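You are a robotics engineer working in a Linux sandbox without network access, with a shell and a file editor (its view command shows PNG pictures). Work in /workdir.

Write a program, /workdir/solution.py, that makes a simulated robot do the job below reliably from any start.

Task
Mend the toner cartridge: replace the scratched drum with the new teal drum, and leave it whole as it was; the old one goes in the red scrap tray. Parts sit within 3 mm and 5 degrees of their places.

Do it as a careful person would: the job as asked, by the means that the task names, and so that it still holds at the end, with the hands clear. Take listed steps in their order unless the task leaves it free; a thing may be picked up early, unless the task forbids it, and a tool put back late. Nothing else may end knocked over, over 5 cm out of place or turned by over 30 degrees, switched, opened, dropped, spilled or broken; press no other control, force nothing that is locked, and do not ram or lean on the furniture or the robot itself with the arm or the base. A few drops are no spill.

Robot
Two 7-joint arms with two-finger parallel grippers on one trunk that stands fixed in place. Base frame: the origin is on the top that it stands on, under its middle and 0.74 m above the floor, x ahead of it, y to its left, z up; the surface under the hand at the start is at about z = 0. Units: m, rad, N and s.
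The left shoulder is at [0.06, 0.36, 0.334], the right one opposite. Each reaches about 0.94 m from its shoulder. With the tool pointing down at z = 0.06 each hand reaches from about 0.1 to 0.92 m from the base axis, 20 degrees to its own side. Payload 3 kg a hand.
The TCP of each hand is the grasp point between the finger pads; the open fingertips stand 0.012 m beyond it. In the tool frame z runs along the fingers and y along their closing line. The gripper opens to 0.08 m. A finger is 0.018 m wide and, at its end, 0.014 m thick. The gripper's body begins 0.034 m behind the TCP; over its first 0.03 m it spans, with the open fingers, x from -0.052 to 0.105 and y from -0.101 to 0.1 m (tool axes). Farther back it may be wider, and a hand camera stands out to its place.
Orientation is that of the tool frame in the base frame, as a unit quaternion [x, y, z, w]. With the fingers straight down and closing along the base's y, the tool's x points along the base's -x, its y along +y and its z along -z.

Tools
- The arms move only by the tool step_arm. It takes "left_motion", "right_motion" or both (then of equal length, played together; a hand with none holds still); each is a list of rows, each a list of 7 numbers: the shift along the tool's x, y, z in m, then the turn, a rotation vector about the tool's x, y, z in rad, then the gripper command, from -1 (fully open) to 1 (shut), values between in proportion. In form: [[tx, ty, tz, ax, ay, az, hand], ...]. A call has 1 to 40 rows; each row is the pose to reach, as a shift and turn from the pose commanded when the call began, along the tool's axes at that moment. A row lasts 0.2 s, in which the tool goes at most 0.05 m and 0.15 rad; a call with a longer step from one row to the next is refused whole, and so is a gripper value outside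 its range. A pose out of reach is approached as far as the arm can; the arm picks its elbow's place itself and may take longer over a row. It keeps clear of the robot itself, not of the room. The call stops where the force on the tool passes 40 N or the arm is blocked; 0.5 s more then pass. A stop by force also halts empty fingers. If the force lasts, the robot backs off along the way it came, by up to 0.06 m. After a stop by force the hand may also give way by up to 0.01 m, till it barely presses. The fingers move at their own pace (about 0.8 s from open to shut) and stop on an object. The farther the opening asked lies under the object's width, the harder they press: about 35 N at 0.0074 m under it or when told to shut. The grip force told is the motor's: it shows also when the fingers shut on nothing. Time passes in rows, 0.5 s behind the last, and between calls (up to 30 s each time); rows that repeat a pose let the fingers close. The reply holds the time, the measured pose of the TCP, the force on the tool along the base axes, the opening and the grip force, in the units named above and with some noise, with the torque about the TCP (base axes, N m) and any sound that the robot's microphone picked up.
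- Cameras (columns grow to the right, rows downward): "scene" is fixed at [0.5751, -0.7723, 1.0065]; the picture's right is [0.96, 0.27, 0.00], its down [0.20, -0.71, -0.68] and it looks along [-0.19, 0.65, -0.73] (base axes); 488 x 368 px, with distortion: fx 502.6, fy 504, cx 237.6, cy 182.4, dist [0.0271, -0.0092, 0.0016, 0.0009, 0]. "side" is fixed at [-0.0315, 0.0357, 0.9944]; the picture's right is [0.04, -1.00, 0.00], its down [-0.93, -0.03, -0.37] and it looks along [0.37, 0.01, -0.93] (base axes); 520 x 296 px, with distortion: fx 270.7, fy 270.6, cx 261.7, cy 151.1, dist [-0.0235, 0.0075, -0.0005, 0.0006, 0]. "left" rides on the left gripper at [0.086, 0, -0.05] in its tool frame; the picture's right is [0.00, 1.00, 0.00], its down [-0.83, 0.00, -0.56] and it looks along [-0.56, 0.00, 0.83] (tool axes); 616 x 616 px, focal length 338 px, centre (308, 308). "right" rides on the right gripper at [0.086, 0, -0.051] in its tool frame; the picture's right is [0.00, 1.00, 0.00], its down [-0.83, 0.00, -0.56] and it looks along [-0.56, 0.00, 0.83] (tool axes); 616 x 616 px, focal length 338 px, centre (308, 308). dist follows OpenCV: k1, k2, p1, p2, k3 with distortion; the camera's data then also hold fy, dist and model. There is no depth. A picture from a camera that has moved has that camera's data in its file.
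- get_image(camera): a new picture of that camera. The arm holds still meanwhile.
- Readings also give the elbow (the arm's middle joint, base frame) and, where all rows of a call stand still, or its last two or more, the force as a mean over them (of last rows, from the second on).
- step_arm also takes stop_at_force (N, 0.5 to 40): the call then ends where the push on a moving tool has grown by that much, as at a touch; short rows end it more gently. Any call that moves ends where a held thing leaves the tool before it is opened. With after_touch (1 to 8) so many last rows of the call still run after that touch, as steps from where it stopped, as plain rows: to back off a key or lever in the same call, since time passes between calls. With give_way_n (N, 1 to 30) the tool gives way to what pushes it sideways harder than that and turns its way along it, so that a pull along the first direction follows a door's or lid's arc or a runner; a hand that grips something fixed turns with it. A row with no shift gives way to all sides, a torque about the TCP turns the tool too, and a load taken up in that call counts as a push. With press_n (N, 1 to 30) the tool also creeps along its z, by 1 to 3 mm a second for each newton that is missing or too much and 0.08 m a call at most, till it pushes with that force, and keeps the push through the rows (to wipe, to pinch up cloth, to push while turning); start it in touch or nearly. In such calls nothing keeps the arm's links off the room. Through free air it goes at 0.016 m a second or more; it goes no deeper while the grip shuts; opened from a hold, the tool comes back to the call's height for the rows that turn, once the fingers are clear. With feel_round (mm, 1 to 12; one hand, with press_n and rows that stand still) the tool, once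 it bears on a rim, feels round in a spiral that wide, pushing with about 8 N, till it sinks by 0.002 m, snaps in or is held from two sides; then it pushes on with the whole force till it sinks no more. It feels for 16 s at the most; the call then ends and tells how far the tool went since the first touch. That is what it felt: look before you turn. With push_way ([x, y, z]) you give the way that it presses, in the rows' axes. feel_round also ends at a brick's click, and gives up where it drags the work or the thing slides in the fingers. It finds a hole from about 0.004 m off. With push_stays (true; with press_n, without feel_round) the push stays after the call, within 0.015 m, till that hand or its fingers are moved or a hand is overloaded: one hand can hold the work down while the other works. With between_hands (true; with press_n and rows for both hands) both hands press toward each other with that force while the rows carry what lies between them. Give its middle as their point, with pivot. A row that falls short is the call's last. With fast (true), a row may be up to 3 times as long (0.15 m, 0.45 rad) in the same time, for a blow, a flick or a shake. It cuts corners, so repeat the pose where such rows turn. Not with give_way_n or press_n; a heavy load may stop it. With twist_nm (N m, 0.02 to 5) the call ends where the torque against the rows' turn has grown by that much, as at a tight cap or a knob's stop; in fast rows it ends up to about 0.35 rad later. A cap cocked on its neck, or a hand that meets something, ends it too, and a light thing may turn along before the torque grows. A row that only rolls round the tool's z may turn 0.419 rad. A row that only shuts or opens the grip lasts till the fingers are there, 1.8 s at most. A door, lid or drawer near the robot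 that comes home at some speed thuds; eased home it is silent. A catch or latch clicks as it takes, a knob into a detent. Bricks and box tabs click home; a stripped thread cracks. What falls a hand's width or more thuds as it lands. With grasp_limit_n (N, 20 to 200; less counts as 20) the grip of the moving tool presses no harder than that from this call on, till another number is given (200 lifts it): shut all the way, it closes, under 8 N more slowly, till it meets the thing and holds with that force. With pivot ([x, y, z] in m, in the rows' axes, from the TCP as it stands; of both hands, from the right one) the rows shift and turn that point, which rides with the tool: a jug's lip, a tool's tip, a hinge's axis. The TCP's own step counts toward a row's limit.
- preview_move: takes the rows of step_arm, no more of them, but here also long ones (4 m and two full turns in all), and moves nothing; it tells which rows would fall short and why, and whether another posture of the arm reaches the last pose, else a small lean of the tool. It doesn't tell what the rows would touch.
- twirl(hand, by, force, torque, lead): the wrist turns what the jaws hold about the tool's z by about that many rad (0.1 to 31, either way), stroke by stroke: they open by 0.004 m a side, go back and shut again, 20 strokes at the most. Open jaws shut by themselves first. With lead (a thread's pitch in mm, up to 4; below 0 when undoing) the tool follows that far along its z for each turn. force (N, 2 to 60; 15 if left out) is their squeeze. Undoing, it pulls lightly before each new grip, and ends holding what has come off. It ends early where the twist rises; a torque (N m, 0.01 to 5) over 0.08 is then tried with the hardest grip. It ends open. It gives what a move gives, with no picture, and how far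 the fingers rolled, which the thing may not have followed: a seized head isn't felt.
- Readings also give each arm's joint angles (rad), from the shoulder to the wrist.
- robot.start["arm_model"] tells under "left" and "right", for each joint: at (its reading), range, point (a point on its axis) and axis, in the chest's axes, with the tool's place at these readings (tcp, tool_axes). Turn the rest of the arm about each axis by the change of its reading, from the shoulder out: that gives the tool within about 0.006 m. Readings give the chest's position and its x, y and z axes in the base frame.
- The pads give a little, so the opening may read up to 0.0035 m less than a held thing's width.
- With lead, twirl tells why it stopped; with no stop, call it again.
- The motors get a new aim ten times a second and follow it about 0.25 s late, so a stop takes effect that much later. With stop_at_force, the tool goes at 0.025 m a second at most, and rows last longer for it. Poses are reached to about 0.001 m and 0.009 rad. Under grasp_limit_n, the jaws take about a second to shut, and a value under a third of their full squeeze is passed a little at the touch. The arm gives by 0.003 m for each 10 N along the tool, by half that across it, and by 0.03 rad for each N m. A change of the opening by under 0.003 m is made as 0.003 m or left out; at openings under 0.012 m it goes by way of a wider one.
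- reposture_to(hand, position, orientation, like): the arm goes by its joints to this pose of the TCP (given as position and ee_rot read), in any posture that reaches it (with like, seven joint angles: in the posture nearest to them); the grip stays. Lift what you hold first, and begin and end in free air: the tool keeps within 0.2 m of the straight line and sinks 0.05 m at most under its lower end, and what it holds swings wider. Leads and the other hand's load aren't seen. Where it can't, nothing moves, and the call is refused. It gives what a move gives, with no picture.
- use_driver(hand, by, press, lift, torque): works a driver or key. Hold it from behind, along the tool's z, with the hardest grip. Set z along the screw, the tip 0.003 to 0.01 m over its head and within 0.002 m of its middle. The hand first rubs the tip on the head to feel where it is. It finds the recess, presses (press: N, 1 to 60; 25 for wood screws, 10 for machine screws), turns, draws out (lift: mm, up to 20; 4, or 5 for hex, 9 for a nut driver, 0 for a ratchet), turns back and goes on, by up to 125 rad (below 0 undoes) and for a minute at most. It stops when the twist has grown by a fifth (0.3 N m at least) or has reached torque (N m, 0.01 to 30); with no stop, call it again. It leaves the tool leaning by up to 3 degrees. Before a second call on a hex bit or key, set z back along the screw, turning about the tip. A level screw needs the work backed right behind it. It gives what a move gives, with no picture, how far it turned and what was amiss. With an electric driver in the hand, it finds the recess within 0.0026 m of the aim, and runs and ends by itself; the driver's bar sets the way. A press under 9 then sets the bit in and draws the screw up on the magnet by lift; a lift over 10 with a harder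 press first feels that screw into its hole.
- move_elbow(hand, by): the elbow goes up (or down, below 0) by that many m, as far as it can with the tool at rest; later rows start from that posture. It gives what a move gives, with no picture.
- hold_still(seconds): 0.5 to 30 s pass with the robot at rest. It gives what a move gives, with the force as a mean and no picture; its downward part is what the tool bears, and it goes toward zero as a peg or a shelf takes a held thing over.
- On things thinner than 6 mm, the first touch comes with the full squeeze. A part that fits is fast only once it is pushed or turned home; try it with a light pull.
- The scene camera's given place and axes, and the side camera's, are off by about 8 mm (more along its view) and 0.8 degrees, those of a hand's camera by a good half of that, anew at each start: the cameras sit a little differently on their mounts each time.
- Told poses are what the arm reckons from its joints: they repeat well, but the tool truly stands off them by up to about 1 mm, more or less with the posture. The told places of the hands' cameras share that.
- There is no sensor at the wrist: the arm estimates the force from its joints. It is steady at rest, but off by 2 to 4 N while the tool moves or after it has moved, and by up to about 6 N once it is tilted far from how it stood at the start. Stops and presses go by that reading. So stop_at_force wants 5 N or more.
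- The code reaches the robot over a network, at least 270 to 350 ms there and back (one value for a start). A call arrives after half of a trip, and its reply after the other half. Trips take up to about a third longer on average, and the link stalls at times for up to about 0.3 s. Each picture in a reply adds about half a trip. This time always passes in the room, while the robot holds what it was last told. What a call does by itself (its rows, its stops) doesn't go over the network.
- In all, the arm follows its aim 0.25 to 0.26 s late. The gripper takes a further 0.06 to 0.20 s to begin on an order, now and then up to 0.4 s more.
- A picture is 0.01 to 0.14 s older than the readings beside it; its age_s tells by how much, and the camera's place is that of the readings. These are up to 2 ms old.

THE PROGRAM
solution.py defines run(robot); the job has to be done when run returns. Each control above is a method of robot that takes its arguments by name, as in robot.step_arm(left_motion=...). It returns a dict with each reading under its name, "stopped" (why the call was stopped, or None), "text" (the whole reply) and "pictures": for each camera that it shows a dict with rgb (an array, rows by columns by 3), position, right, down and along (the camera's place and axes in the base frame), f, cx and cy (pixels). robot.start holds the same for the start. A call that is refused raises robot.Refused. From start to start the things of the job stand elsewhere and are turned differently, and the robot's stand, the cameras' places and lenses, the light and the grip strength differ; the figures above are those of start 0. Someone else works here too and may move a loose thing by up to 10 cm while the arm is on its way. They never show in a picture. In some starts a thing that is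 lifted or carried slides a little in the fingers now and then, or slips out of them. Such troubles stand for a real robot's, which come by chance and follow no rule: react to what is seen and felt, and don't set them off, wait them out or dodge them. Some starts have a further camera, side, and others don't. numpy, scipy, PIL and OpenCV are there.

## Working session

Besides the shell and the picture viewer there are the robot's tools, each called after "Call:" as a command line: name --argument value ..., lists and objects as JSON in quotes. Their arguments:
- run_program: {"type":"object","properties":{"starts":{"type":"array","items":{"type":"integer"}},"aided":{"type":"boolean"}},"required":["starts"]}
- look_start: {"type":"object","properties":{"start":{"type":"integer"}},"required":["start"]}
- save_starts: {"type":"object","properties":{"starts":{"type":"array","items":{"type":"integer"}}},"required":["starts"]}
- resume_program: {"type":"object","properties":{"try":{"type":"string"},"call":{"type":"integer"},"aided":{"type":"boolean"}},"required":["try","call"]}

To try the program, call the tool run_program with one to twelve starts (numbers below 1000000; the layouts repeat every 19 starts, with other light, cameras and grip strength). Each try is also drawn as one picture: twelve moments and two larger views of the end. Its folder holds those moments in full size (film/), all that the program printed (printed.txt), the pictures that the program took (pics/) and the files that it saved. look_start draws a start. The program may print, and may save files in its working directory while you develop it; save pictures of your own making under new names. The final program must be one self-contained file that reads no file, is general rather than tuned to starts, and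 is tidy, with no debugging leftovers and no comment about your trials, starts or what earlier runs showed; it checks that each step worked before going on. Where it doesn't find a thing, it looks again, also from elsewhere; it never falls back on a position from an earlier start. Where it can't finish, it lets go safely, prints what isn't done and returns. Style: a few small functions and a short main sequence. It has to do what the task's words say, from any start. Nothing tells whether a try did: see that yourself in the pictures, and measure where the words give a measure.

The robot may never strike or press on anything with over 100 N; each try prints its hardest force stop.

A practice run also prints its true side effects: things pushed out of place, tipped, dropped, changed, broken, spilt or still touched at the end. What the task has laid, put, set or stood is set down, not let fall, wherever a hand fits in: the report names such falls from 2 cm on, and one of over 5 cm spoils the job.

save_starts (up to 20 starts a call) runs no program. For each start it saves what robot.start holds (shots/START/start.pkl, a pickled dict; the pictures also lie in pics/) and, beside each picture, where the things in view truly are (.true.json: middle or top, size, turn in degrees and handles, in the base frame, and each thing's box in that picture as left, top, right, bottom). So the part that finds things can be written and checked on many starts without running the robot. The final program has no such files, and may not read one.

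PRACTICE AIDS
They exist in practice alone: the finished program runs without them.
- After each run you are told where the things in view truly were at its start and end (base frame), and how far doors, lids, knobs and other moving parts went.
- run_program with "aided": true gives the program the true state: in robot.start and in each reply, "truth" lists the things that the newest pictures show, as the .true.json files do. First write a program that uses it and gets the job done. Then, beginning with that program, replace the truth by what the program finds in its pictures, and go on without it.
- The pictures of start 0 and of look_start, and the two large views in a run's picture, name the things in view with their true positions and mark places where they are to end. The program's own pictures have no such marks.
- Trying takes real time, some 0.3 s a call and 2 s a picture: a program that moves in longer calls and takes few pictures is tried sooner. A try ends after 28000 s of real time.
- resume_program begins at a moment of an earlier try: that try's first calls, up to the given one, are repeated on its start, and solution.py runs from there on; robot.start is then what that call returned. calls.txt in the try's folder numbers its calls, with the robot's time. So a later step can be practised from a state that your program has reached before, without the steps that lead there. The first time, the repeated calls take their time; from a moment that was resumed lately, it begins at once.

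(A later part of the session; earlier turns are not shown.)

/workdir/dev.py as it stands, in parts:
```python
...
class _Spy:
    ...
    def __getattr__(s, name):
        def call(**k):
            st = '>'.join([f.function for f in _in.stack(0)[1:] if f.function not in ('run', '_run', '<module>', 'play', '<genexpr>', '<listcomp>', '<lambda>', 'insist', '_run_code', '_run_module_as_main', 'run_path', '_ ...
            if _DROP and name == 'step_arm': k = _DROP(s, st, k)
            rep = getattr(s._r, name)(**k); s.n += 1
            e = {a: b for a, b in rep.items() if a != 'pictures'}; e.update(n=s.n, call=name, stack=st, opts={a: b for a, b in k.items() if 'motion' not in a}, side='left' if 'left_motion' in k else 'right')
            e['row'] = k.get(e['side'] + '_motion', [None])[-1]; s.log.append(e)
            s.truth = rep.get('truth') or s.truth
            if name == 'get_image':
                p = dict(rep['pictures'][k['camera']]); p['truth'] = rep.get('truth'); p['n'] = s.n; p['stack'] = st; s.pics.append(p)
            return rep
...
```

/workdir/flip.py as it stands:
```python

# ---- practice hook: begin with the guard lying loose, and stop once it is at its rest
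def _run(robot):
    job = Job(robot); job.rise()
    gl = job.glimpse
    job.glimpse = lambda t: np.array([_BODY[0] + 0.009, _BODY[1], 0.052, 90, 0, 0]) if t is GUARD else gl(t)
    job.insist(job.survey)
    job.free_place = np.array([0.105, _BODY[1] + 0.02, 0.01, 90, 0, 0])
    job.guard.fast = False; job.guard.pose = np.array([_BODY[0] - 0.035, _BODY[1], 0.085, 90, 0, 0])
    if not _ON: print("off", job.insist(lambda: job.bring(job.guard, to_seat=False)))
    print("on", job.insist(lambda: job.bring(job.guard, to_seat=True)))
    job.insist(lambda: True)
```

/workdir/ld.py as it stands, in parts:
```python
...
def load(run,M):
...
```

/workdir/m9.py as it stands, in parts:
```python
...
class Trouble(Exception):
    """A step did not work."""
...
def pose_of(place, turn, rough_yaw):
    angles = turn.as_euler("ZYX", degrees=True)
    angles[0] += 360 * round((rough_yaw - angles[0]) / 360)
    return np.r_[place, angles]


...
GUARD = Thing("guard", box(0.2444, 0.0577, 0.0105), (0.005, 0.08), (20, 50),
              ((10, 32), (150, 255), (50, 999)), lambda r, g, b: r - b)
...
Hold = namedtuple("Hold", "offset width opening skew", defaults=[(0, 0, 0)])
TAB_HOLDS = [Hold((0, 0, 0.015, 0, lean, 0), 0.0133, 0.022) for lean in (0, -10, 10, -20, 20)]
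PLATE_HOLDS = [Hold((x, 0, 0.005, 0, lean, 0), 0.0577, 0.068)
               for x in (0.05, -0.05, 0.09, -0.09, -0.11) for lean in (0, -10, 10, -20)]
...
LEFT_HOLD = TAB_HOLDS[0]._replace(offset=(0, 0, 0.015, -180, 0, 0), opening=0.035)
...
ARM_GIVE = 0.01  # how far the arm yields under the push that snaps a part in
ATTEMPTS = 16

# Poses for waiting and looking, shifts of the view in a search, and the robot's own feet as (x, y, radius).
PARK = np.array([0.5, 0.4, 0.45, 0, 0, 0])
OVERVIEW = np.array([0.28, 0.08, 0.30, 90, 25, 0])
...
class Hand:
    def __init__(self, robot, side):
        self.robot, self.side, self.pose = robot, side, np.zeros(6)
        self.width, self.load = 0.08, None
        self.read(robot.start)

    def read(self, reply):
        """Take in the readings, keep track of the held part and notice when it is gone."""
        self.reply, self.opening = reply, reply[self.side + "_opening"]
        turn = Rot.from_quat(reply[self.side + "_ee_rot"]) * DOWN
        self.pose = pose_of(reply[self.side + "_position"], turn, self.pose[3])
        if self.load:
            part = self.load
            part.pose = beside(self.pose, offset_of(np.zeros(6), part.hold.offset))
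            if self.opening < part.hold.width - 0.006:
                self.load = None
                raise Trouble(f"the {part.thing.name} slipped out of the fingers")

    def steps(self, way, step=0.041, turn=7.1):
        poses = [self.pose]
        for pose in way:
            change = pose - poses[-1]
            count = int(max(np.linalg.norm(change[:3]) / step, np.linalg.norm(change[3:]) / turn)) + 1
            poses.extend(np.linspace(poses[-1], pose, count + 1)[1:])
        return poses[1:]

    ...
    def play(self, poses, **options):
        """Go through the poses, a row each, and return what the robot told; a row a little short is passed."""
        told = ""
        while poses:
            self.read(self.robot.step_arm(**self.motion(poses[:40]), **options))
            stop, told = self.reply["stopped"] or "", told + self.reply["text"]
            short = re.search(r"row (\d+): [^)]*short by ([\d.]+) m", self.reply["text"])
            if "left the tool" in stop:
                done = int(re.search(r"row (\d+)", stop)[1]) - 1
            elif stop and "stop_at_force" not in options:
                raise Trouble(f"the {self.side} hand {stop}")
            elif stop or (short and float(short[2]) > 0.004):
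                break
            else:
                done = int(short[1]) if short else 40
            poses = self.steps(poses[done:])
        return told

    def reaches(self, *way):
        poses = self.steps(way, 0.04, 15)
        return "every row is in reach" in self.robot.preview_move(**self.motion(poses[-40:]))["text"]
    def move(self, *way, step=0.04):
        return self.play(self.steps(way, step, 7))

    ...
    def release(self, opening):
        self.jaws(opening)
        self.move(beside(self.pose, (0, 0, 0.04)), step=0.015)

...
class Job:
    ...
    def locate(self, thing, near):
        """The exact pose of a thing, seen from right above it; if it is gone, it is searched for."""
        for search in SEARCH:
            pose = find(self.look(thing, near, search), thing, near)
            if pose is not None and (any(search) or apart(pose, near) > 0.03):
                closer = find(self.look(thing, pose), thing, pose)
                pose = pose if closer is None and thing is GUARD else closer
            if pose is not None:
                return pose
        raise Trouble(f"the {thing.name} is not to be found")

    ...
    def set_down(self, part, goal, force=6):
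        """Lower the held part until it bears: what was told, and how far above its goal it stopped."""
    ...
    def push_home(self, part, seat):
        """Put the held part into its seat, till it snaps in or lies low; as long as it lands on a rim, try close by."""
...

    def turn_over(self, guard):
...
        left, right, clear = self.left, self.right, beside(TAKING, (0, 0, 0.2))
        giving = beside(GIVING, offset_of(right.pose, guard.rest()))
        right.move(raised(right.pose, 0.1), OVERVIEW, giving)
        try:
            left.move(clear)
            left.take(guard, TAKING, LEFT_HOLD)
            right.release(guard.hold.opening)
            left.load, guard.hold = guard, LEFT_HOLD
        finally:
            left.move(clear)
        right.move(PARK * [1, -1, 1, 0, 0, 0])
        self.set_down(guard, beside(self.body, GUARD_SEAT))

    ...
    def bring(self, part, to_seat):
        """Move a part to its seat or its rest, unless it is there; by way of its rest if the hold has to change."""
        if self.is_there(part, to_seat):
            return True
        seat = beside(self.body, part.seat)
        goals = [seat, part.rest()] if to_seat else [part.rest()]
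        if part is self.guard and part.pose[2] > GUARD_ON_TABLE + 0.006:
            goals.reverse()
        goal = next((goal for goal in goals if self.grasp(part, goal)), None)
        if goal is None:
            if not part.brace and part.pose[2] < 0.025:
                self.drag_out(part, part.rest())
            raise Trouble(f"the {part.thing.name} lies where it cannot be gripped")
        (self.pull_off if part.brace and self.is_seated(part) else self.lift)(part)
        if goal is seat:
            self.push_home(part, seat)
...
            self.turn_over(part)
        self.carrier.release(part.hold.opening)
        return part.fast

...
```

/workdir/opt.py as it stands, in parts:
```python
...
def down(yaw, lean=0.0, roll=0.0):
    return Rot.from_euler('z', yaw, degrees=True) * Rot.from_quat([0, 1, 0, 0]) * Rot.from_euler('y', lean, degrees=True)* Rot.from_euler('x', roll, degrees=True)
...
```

View /workdir/runs/055_start4/film.png

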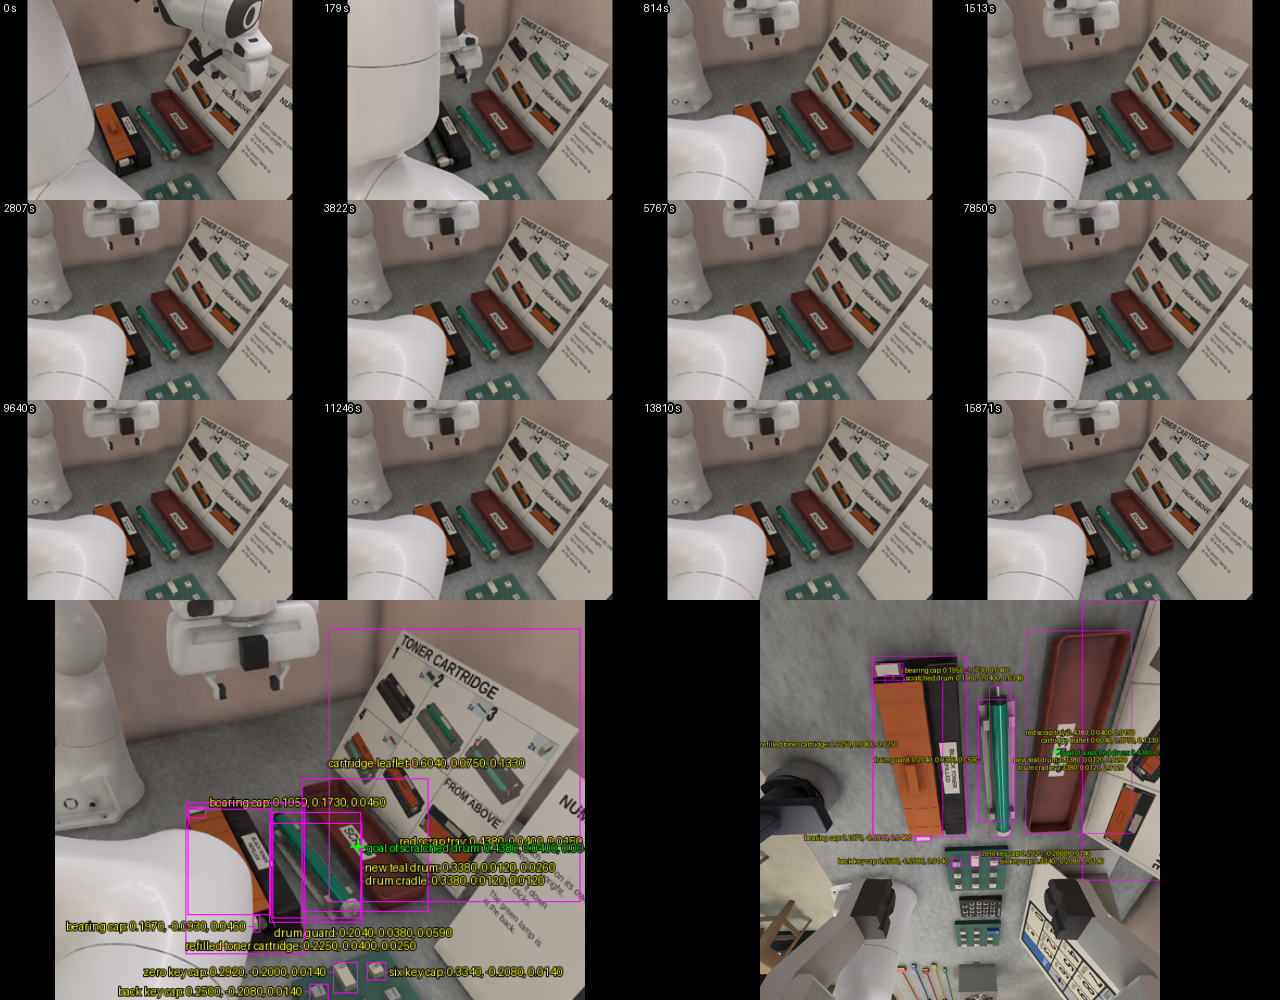

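```bash
cd /workdir; python3 - <<'E'
import pickle,glob,itertools,collections,numpy as np
from scipy.spatial.transform import Rotation as Rot
DOWN = Rot.from_euler("y", 180, degrees=True)
c=collections.Counter(); Y={'left':[],'right':[]}
for r in sorted(glob.glob('runs/04[4-7]_*')+glob.glob('runs/05[1467]_*')):
    try: L=pickle.load(open(r+'/log.pkl','rb'))['log']
    except Exception: continue
    for k,g in itertools.groupby(L,key=lambda e:(e['call'],e['stack'],e['side'])):
        n=len(list(g))
        if k[0]=='step_arm': c[n]+=1
    for e in L:
        for s in Y:
            if s+'_ee_rot' in e: Y[s].append((Rot.from_quat(e[s+'_ee_rot'])*DOWN).as_euler('ZYX',degrees=True)[0])
print(sorted(c.items()))
print('left',np.percentile(Y['left'],[0,100]),'right',np.percentile((np.array(Y['right'])+120)%360-120,[0,100]))
E
grep -n "while" m9.py
python3 - <<'E'
s=open('/workdir/m9.py').read()
def rep(a,b):
    global s
    assert s.count(a)==1,(s.count(a),a); s=s.replace(a,b)
rep("""        told = ""
        while poses:
""","""        told = ""
        for _ in range(ATTEMPTS):
""")
rep("""            elif stop or (short and float(short[2]) > 0.004):
                break
            else:
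                done = int(short[1]) if short else 40
            poses = self.steps(poses[done:])
        return told
""","""            elif stop or (short and float(short[2]) > 0.004):
                done = len(poses)
            else:
                done = int(short[1]) if short else 40
            poses = self.steps(poses[done:])
            if not poses:
                return told
        raise Trouble(f"the {self.side} hand does not get any further")
""")
rep("""        self.robot, self.side, self.pose = robot, side, np.zeros(6)
        self.width, self.load = 0.08, None
""","""        self.robot, self.side, self.width, self.load = robot, side, 0.08, None
""")
rep("""pose_of(reply[self.side + "_position"], turn, self.pose[3])""","""pose_of(reply[self.side + "_position"], turn, MIDDLE_YAW[self.side])""")
rep("""ATTEMPTS = 16
""","""MIDDLE_YAW = {"left": -60, "right": 60}  # the middle of each wrist's range over the work
ATTEMPTS = 16
""")
rep("right.move(PARK * [1, -1, 1, 0, 0, 0])","right.move(RIGHT_PARK)")
rep("PARK = np.array([0.5, 0.4, 0.45, 0, 0, 0])","PARK, RIGHT_PARK = np.array([(0.5, 0.4, 0.45, 0, 0, 0), (0.5, -0.4, 0.45, 90, 0, 0)])")
open('/workdir/m9.py','w').write(s)
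d=open('/workdir/dev.py').read()
d=d.replace("            rep = getattr(s._r, name)(**k); s.n += 1\n","            if s.n > 900: raise RuntimeError('too many calls')\n            rep = getattr(s._r, name)(**k); s.n += 1\n")
open('/workdir/dev.py','w').write(d)
E
grep -n "while \|cycle" m9.py; grep -c "too many" dev.py; python3 lg.py runs/056_start7 36 207 | grep "lift\|take>jaws\|turn_ov.*feel\|set_dow>feel" | cut -c1-190
```

```text
[(1, 5810), (2, 66)]
left [-90.40508556  36.54914742] right [-90.82103444 210.37967321]
3:The right hand looks and handles every part; the left hand holds the cartridge down while a
390:        while poses:
466:    carry: float  # the hand's height while it is carried
573:        """The blocks that the hand has to keep clear of while it handles a part."""
633:        """Pull the held part out of its seat while the left hand holds the cartridge down."""
800:    undone = list(itertools.dropwhile(lambda name: job.insist(steps[name]), steps))
3:The right hand looks and handles every part; the left hand holds the cartridge down while a
468:    carry: float  # the hand's height while it is carried
486:        self.survey_shifts, self.tried = itertools.cycle(SEARCH), []
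575:        """The blocks that the hand has to keep clear of while it handles a part."""
598:        hand, holds = self.right, itertools.cycle(self.holds(part, part.pose, goal))
635:        """Pull the held part out of its seat while the left hand holds the cartridge down."""
1
59 195s bring>grasp>take>jaws R [ 53.8 100.5  27.1] e[ 0.  -0.1  0.1] o57.8 F[ 1 -1  1]  G[54. 51. 15.] -90/180
60 197s bring>lift>move R [58.2 99.8 50.5] e[ 4.4 -0.7 -1.6] o57.8 F[15  0 -6]  G[59. 54. 27.] -89/169
92 242s bring>grasp>take>jaws R [45.4 98.8 29.3] e[0.2 0.  0.1] o57.5 F[-1 -1  2]  G[43. 50. 15.] -92/180
93 244s bring>lift>move R [48.7 98.4 50. ] e[ 3.3 -0.4 -4.3] o57.5 F[  6   2 -16]  G[46. 52. 24.] -93/168
117 275s bring>grasp>take>jaws R [ 43.5 103.8  26.9] e[ 0.3 -0.1 -0.2] o57.8 F[1 0 0]  G[58. 56. 15.] -74/180
118 277s bring>lift>move R [ 47.  105.3  50.2] e[ 3.5  1.5 -1.7] o57.8 F[11  2 -8]  G[62. 60. 28.] -72/169
121 283s bring>set_dow>feel R [105.7 110.3  26.7] e[ 0.7  0.3 17.7] o57.5 F[0 1 4] STOP in row 7 ( G[106.  60.  15.] -90/180
126 301s bring>turn_ov>take>feel L [420.1   2.4 420.7] e[0.1 0.4 0.7] o35.0 F[-1 -3 -4]  G[422.  -8. 420.] 0/90
127 303s bring>turn_ov>take>jaws L [420.    1.9 420.2] e[-0.1 -0.5 -0.5] o13.3 F[-1 -2 -4] 
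134 328s bring>turn_ov>set_dow>feel L [205.6  38.2  69.4] e[ 0.2 -0.9  8.8] o13.3 F[ 2 -1  0] STOP in row 14  C[197. -93.  46.] -90/0 G[206.  37.  59.] -90/1
154 364s bring>grasp>take>jaws R [211.7  35.2  70.1] e[0.1 0.  0.1] o13.3 F[0 1 1] 
155 365s bring>lift>move R [211.9  35.4  94.8] e[ 0.2  0.2 -0.3] o13.3 F[1 1 0]  G[212.  37.  83.] -89/1
158 373s bring>set_dow>feel R [105.5  60.5  26.8] e[0.5 0.6 7.7] o13.3 F[-1  1  3] STOP in row 15  G[106.  62.  15.] -90/0
176 401s bring>grasp>take>jaws R [104.3  60.1  26.3] e[ 0.  -0.1  0. ] o0.0 F[0 0 2] 
198 433s bring>grasp>take>jaws R [120.8 153.1  26.9] e[0.1 0.  0.2] o13.3 F[ 0 -1  1]  G[121. 154.  15.] -89/0
199 435s bring>lift>move R [132.3 135.1  28.5] e[ 0.4 -0.  -0.4] o13.3 F[0 0 0]  G[133. 136.  16.] -89/0
200 437s bring>lift>move R [132.  134.9  53.9] e[-0.3 -0.2  0.4] o13.3 F[0 0 0]  G[132. 136.  42.] -90/0
203 445s bring>push_ho>set_dow>feel R [209.9  38.3  68.9] e[-0.1 -0.6 17.8] o13.3 F[-1  0  2] heard: snap STOP in row 19  C[200. 172.  46.] -89/0 C[203. -94.  46.] -89/0 G[210.  40.  57.] -8
```

```bash
cd /workdir; (cat m9.py dev.py flip.py; echo "_FALLBACK=False; _BODY=(0.198,0.04); _ON=True") > solution.py; python3 -c "import ast;ast.parse(open('solution.py').read())"
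```

```text
(no output)
```

Call:
resume_program --try "053_start4" --call 61 --aided true

```text
start 4: the program ran to its end; ended at 325 s after 125 calls; force stops 0; side effects: none; picture: runs/058_start4/film.png
truly, at the start (base frame, m): new teal drum middle [0.338, 0.012, 0.026], turned -85.0 degrees; bearing cap middle [0.198, 0.173, 0.046], turned -90.0 degrees; bearing cap middle [0.198, -0.093, 0.046], turned -90.0 degrees; drum guard middle [0.207, 0.04, 0.057], turned -90.0 degrees; scratched drum middle [0.198, 0.04, 0.034], turned -90.0 degrees; tray top [0.438, 0.04, 0.004], turned -90.0 degrees; six key cap middle [0.334, -0.208, 0.014], turned -90.0 degrees; cartridge leaflet middle [0.604, 0.075, 0.133], turned -88.0 degrees; red scrap tray middle [0.438, 0.04, 0.015], turned -90.0 degrees; lock key cap middle [0.334, -0.25, 0.014], turned -90.0 degrees; zero key cap middle [0.292, -0.2, 0.014], turned -90.0 degrees; drum cradle middle [0.338, 0.012, 0.012], turned -85.0 degrees; point key cap middle [0.334, -0.292, 0.014], turned -90.0 degrees; minus key cap middle [0.292, -0.25, 0.014], turned -90.0 degrees; key drying rack middle [0.296, -0.25, 0.007], turned -90.0 degrees; back key cap middle [0.25, -0.208, 0.014], turned -90.0 degrees
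truly, at the end (base frame, m): new teal drum middle [0.338, 0.012, 0.026], turned -85.0 degrees; bearing cap middle [0.197, 0.173, 0.046], turned -90.0 degrees; bearing cap middle [0.197, -0.093, 0.046], turned -90.0 degrees; drum guard middle [0.206, 0.04, 0.057], turned -90.0 degrees; scratched drum middle [0.197, 0.04, 0.034], turned -90.0 degrees; tray top [0.438, 0.04, 0.004], turned -90.0 degrees; refilled toner cartridge middle [0.226, 0.04, 0.025], turned -90.0 degrees; drum cradle middle [0.338, 0.012, 0.012], turned -85.0 degrees; red scrap tray middle [0.438, 0.04, 0.015], turned -90.0 degrees; cartridge leaflet middle [0.604, 0.075, 0.133], turned -88.0 degrees; zero key cap middle [0.292, -0.2, 0.014], turned -90.0 degrees; back key cap middle [0.25, -0.208, 0.014], turned -90.0 degrees; six key cap middle [0.334, -0.208, 0.014], turned -90.0 degrees; minus key cap middle [0.292, -0.25, 0.014], turned -90.0 degrees; eight key cap middle [0.25, -0.25, 0.014], turned -90.0 degrees; lock key cap middle [0.334, -0.25, 0.014], turned -90.0 degrees
on True
```

```bash
cd /workdir; (cat m9.py dev.py flip.py; echo "_FALLBACK=False; _BODY=(0.198,0.09); _ON=False") > solution.py
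```

```text
(no output)
```

Call:
resume_program --try "053_start2" --call 59 --aided true

```text
start 2: the program ran to its end; ended at 267 s after 106 calls; force stops 0; side effects: none; picture: runs/059_start2/film.png
truly, at the start (base frame, m): new teal drum middle [0.323, 0.107, 0.026], turned -90.0 degrees; bearing cap middle [0.198, 0.223, 0.046], turned -90.0 degrees; bearing cap middle [0.198, -0.043, 0.046], turned -90.0 degrees; drum guard middle [0.207, 0.09, 0.057], turned -90.0 degrees; scratched drum middle [0.198, 0.09, 0.034], turned -90.0 degrees; tray top [0.438, 0.09, 0.004], turned -90.0 degrees; cartridge leaflet middle [0.61, 0.09, 0.133], turned -90.0 degrees; red scrap tray middle [0.438, 0.09, 0.015], turned -90.0 degrees; key chart middle [0.529, -0.36, 0.133], turned -90.0 degrees; six key cap middle [0.334, -0.158, 0.014], turned -90.0 degrees; lock key cap middle [0.334, -0.2, 0.014], turned -90.0 degrees; zero key cap middle [0.292, -0.15, 0.014], turned -90.0 degrees; drum cradle middle [0.323, 0.107, 0.012], turned -90.0 degrees; key drying rack middle [0.296, -0.2, 0.007], turned -90.0 degrees; back key cap middle [0.25, -0.158, 0.014], turned -90.0 degrees; eight key cap middle [0.25, -0.2, 0.014], turned -90.0 degrees
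truly, at the end (base frame, m): new teal drum middle [0.323, 0.107, 0.026], turned -90.0 degrees; bearing cap middle [0.197, 0.223, 0.046], turned -90.0 degrees; bearing cap middle [0.198, -0.043, 0.046], turned -90.0 degrees; drum guard middle [0.206, 0.09, 0.057], turned -90.0 degrees; scratched drum middle [0.197, 0.09, 0.034], turned -90.0 degrees; tray top [0.438, 0.09, 0.004], turned -90.0 degrees; refilled toner cartridge middle [0.226, 0.09, 0.025], turned -90.0 degrees; drum cradle middle [0.323, 0.107, 0.012], turned -90.0 degrees; red scrap tray middle [0.438, 0.09, 0.015], turned -90.0 degrees; zero key cap middle [0.292, -0.15, 0.014], turned -90.0 degrees; back key cap middle [0.25, -0.158, 0.014], turned -90.0 degrees; six key cap middle [0.334, -0.158, 0.014], turned -90.0 degrees; cartridge leaflet middle [0.61, 0.09, 0.133], turned -90.0 degrees; minus key cap middle [0.292, -0.2, 0.014], turned -90.0 degrees; eight key cap middle [0.25, -0.2, 0.014], turned -90.0 degrees; lock key cap middle [0.334, -0.2, 0.014], turned -90.0 degrees
off True
Trying again: the fingers missed the guard
vision 86 guard [-1.9  1.6  5.5  0.7]
on True
```

```bash
cd /workdir; cp main.py solution.py; python3 lg.py runs/059_start2 30 106 | grep -v "OK$\|withdra" | cut -c1-200; echo; python3 lg.py runs/058_start4 30 125 | grep "lift\|take>jaws\|set_dow>feel" | cut -c1-170
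```

```text
43 167s bring>grasp>take>hover>travel>move R [144.4  90.6  58.3] e[-0.2  0.1  0.3] o22.0 F[0 1 0] 
44 168s bring>grasp>take>hover>move R [144.2  90.5  47.3] e[-0.4 -0.  -0.7] o22.0 F[ 2 -2  0] 
45 171s bring>grasp>take>feel R [144.8  91.   26.2] e[0.2 0.5 0.2] o22.0 F[2 0 0] 
46 172s bring>grasp>take>jaws R [144.8  91.   26.3] e[0.  0.  0.1] o13.4 F[2 0 1] 
47 174s bring>lift>move R [145.2  91.3  51.3] e[0.4 0.3 0. ] o13.3 F[ 0  0 -2]  G[146.  91.  40.] -90/0
48 176s bring>set_dow>hover>travel>move R [104.2 110.4  53.5] e[-0.8 -0.1  0.2] o13.3 F[ 0  0 -2]  G[105. 110.  42.] -90/0 O[198.  90.  34.] -90/15 B[227.  90.  25.] -90/0
49 178s bring>set_dow>hover>move R [105.7 110.5  42.8] e[ 0.7  0.  -0.5] o13.3 F[ 1 -1 -2]  G[106. 110.  31.] -90/0
50 182s bring>set_dow>feel R [104.9 111.1  26.3] e[-0.1  0.6  7.4] o13.4 F[ 1  0 -1] STOP in row 15  G[106. 111.  15.] -90/0
51 183s bring>release>jaws R [104.5 110.5  26.4] e[-0.4 -0.6  0.1] o22.4 F[2 0 0] 
52 185s bring>release>move R [104.8 110.1  66.4] e[ 0.2 -0.2  0. ] o22.4 F[ 0 -1 -1] 
71 210s bring>grasp>take>hover>travel>move R [105.1 111.6  58. ] e[ 0.2  0.8 -0.2] o22.6 F[ 0  0 -1]  G[108. 172.  15.] -90/0
72 211s bring>grasp>take>hover>move R [105.  110.6  47.6] e[ 0.1 -0.2 -0.6] o22.6 F[ 1  1 -1]  G[108. 174.  15.] -90/0
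73 214s bring>grasp>take>feel R [104.5 111.1  27. ] e[-0.4  0.3  0.8] o22.6 F[1 2 0] 
74 216s bring>grasp>take>jaws R [104.3 111.1  26.7] e[-0.2  0.  -0.3] o0.0 F[0 2 1] 
75 218s bring>grasp>take>release>jaws R [104.3 111.1  26.7] e[0. 0. 0.] o22.0 F[0 2 1] 
76 219s bring>grasp>take>release>move R [104.3 110.8  66.8] e[ 0.2 -0.4  0.1] o22.0 F[ 2 -2 -1] 
91 bring>grasp>holds>reaches ow 4, 5, 6, 7, 8, 9 (row 4: the arm would meet the other arm; short by 0.022 m and 0.035 rad; another posture of the arm
94 242s bring>grasp>take>hover>travel>move R [ 97.4 172.7  61.7] e[-1.1 -0.7  0.2] o22.3 F[0 1 1] 
95 243s bring>grasp>take>hover>move R [ 99.2 174.3  51.3] e[ 0.7  0.9 -0.2] o22.3 F[1 0 0] 
96 246s bring>grasp>take>feel R [102.9 176.1  30.5] e[-0.1 -0.2  0.4] o22.3 F[ 1 -2  0]  G[107. 175.  15.] -90/0
97 248s bring>grasp>take>jaws R [102.5 176.7  32.4] e[-0.4  0.6  1.9] o14.2 F[ 1 -2  5]  G[105. 175.  16.] -89/3
98 250s bring>lift>move R [127.1 134.7  34.2] e[-0.1 -0.8 -0.2] o13.4 F[-1  0  4]  G[130. 133.  18.] -88/6
99 252s bring>lift>move R [127.5 134.6  57.2] e[ 0.4 -0.1 -2. ] o13.4 F[ 2 -1 -1]  G[131. 133.  41.] -88/8
100 254s bring>push_ho>set_dow>hover>travel>move R [206.7  90.7  97.9] e[0.6 0.1 0.6] o13.3 F[ 1  1 -2]  G[207.  90.  81.] -90/5
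101 255s bring>push_ho>set_dow>hover>move R [205.9  90.3  86.8] e[-0.2 -0.3 -0.5] o13.3 F[ 1  0 -1]  G[206.  90.  70.] -90/5
102 260s bring>push_ho>set_dow>feel R [205.8  91.3  73.4] e[-0.3  0.7 20.1] o13.2 F[-1 -2  2] heard: snap STOP in row 17  C[197. 223.  46.] -90/0 G[206.  90.  57.] -90/0 O[197.  90.  34.] -90/15 B[226
103 261s bring>release>jaws R [205.8  91.4  73.4] e[0.  0.1 0. ] o22.2 F[ 0  0 -1] 
104 263s bring>release>move R [206.2  83.6 112.1] e[ 0.5 -0.5 -0.6] o22.2 F[1 1 0] 

59 188s bring>grasp>take>jaws R [ 62.7 107.9  26.5] e[ 0.  -0.1  0.2] o58.1 F[-1  3  1]  N[338.  12.  26.] -85/0 C[198. 173.  46.] -90/0 C[198. -93.  46.] -90/0 G[59. 57.
60 190s bring>lift>move R [ 66.2 107.1  50.6] e[ 3.5 -0.8 -0.9] o57.7 F[ 8  0 -7]  G[63. 59. 27.] -93/167
63 195s bring>set_dow>feel R [105.5 110.1  26.3] e[ 0.5 -0.2 17.8] o57.7 F[0 1 2] STOP in row 7 ( G[106.  58.  15.] -90/179
69 215s bring>turn_ov>take>jaws L [420.6   2.6 419.2] e[ 0.6  0.2 -0.2] o13.3 F[0 3 1]  G[423. -11. 419.] 0/90
76 239s bring>turn_ov>set_dow>feel L [205.9  39.6  69.7] e[-0.2 -0.3  9.1] o13.3 F[-1 -2  0] STOP in row 14  G[206.  38.  59.] -90/1
95 273s bring>grasp>take>jaws R [206.   36.   69.6] e[ 0.   0.  -0.1] o13.3 F[-2  2  1] 
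96 274s bring>lift>move R [206.   36.2  94.1] e[ 0.   0.2 -0.5] o13.3 F[-2  0 -1]  G[206.  37.  84.] -90/1
99 282s bring>set_dow>feel R [104.8  59.5  25.3] e[-0.2 -0.1  6.6] o13.3 F[-1  0  1] STOP in row 16  G[105.  61.  15.] -90/0
117 308s bring>grasp>take>jaws R [104.2  60.6  26.1] e[-0.2 -0.1  0.1] o13.3 F[-2  1  2]  G[104.  61.  15.] -90/0
118 310s bring>lift>move R [104.3  60.8  50.4] e[ 0.1  0.2 -0.7] o13.3 F[-3  1 -1]  G[104.  61.  39.] -90/0
121 318s bring>push_ho>set_dow>feel R [206.4  39.9  68.2] e[ 0.4  0.6 17.1] o13.3 F[-1  1  2] heard: snap STOP in row 19  C[197. 173.  46.] -90/0 C[197. -93.  46.] -90/0 
```

```bash
cd /workdir; python3 - <<'E'
s=open('m9.py').read()
def rep(a,b):
    global s
    assert s.count(a)==1,(s.count(a),a); s=s.replace(a,b)
rep("0.0133, 0.022) for lean","0.0133, 0.024) for lean")
rep("""            right.release(guard.hold.opening)
            left.load, guard.hold = guard, LEFT_HOLD
""","""            left.load, guard.hold = guard, LEFT_HOLD
            right.release(PLATE_HOLDS[0].opening)
""")
rep("""    def turn_over(self, guard):
""","""    def lay_aside(self, part, rest):
        \"\"\"Lay the held part at its rest; a guard that is held by its plate and bears early is upside down.\"\"\"
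        _, proud = self.set_down(part, rest)
        if part.hold.width == PLATE_HOLDS[0].width and proud > 0.005:
            self.turn_over(part)

    def turn_over(self, guard):
""")
rep("""        if goal is seat:
            self.push_home(part, seat)
        elif self.set_down(part, goal)[1] > 0.005 and part is self.guard and part.hold.width > 0.05:
            self.turn_over(part)
""","""        (self.push_home if goal is seat else self.lay_aside)(part, goal)
""")
rep("""            goals.reverse()
""","""            goals.reverse()  # it may be upside down, which shows at its rest
""")
rep("""                pose = pose if closer is None and thing is GUARD else closer
""","""                pose = pose if closer is None and thing is GUARD else closer  # the trunk may hide it from above
""")
open('m9.py','w').write(s)
E
diff main_v8.py m9.py; awk 'length>120' m9.py; cp m9.py main.py; cp m9.py main_v9.py; cp main.py solution.py; python3 -c "import solution"; wc -l solution.py; md5sum solution.py
```

```text
4,5c4,6
< part is pulled off. A pose is (x, y, z, yaw, lean, roll), in metres and degrees. A thing's x
< runs along the drum, and a hand at a thing's pose points down and closes across it.
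---
> part is pulled off, and helps to turn the guard if that lies upside down. A pose is (x, y, z,
> yaw, lean, roll), in metres and degrees. A thing's x runs along the drum, and a hand at a
> thing's pose points down and closes across it.
124c125
< TAB_HOLDS = [Hold((0, 0, 0.015, 0, lean, 0), 0.0133, 0.035) for lean in (0, -10, 10, -20, 20)]
---
> TAB_HOLDS = [Hold((0, 0, 0.015, 0, lean, 0), 0.0133, 0.024) for lean in (0, -10, 10, -20, 20)]
150a152,155
> # Where the guard passes from hand to hand: its pose as the right hand has it, and the left hand's at its tab.
> GIVING, TAKING = np.array([(0.42, 0, 0.42, 180, 0, -90), (0.42, 0.002, 0.42, 0, 0, -90)])
> LEFT_HOLD = TAB_HOLDS[0]._replace(offset=(0, 0, 0.015, -180, 0, 0), opening=0.035)
> 
155c160,161
< ATTEMPTS = 12
---
> MIDDLE_YAW = {"left": -60, "right": 60}  # the middle of each wrist's range over the work
> ATTEMPTS = 16
158c164
< PARK = np.array([0.5, 0.4, 0.45, 0, 0, 0])
---
> PARK, RIGHT_PARK = np.array([(0.5, 0.4, 0.45, 0, 0, 0), (0.5, -0.4, 0.45, 90, 0, 0)])
353,354c359
<         self.robot, self.side, self.pose = robot, side, np.zeros(6)
<         self.width, self.load = 0.08, None
---
>         self.robot, self.side, self.width, self.load = robot, side, 0.08, None
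361c366
<         self.pose = pose_of(reply[self.side + "_position"], turn, self.pose[3])
---
>         self.pose = pose_of(reply[self.side + "_position"], turn, MIDDLE_YAW[self.side])
385c390
<         while poses:
---
>         for _ in range(ATTEMPTS):
394c399
<                 break
---
>                 done = len(poses)
398c403,405
<         return told
---
>             if not poses:
>                 return told
>         raise Trouble(f"the {self.side} hand does not get any further")
433a441,451
>     def take(self, part, pose, hold):
>         """Come in along the fingers, and shut them on a part."""
>         above, self.width = beside(pose, (0, 0, 0.022)), hold.opening
>         self.hover(above, 0.11)
>         self.feel(above, pose, 12, 0.003)
>         if self.pose[2] < pose[2] + 0.005:
>             self.jaws(0)
>         if abs(self.opening - hold.width) > 0.003:
>             self.release(hold.opening)
>             raise Trouble(f"the fingers missed the {part.thing.name}")
> 
469a488,491
>     @property
>     def carrier(self):
>         return self.left if self.left.load else self.right
> 
536c558,559
<                 pose = find(self.look(thing, pose), thing, pose)
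---
>                 closer = find(self.look(thing, pose), thing, pose)
>                 pose = pose if closer is None and thing is GUARD else closer  # the trunk may hide it from above
580,588c603,604
<         pose, hand.width = beside(beside(part.pose, hold.skew), hold.offset), hold.opening
<         above = beside(pose, (0, 0, 0.022))
<         hand.hover(above, 0.11)
<         hand.feel(above, pose, 12, 0.003)
<         if hand.pose[2] < pose[2] + 0.005:
<             hand.jaws(0)
<         if abs(hand.opening - hold.width) > 0.003:
<             hand.release(hold.opening)
<             raise Trouble(f"the fingers missed the {part.thing.name}")
---
>         pose = beside(beside(part.pose, hold.skew), hold.offset)
>         hand.take(part, pose, hold)
651c667
<         hand, pose = self.right, beside(goal, part.hold.offset)
---
>         hand, pose = self.carrier, beside(goal, part.hold.offset)
668a685,705
>     def lay_aside(self, part, rest):
>         """Lay the held part at its rest; a guard that is held by its plate and bears early is upside down."""
>         _, proud = self.set_down(part, rest)
>         if part.hold.width == PLATE_HOLDS[0].width and proud > 0.005:
>             self.turn_over(part)
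> 
>     def turn_over(self, guard):
>         """Pass the guard, which stands on its tab, to the left hand, and let that lay it loosely on its seat."""
>         left, right, clear = self.left, self.right, beside(TAKING, (0, 0, 0.2))
>         giving = beside(GIVING, offset_of(right.pose, guard.rest()))
>         right.move(raised(right.pose, 0.1), OVERVIEW, giving)
>         try:
>             left.move(clear)
>             left.take(guard, TAKING, LEFT_HOLD)
>             left.load, guard.hold = guard, LEFT_HOLD
>             right.release(PLATE_HOLDS[0].opening)
>         finally:
>             left.move(clear)
>         right.move(RIGHT_PARK)
>         self.set_down(guard, beside(self.body, GUARD_SEAT))
> 
670,671c707,708
<         """Put what the right hand carries down, at its rest or else right below, and let go."""
<         hand = self.right
---
>         """Put what a hand carries down, at its rest or else right below, and let go."""
>         hand = self.carrier
701,707c738,745
<         goal = seat if to_seat else part.rest()
<         if not self.grasp(part, goal):
<             goal = part.rest()
<             if not to_seat or not self.grasp(part, goal):
<                 if not part.brace and part.pose[2] < 0.025:
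<                     self.drag_out(part, goal)
<                 raise Trouble(f"the {part.thing.name} lies where it cannot be gripped")
---
>         goals = [seat, part.rest()] if to_seat else [part.rest()]
>         if part is self.guard and part.pose[2] > GUARD_ON_TABLE + 0.006:
>             goals.reverse()  # it may be upside down, which shows at its rest
>         goal = next((goal for goal in goals if self.grasp(part, goal)), None)
>         if goal is None:
>             if not part.brace and part.pose[2] < 0.025:
>                 self.drag_out(part, part.rest())
>             raise Trouble(f"the {part.thing.name} lies where it cannot be gripped")
709,710c747,748
<         (self.push_home if goal is seat else self.set_down)(part, goal)
<         self.right.release(part.hold.opening)
---
>         (self.push_home if goal is seat else self.lay_aside)(part, goal)
>         self.carrier.release(part.hold.opening)
726a765
>         self.left.width = 0
807 solution.py
fe67e43af68809644b3d3eee4d85e1e8  solution.py
```

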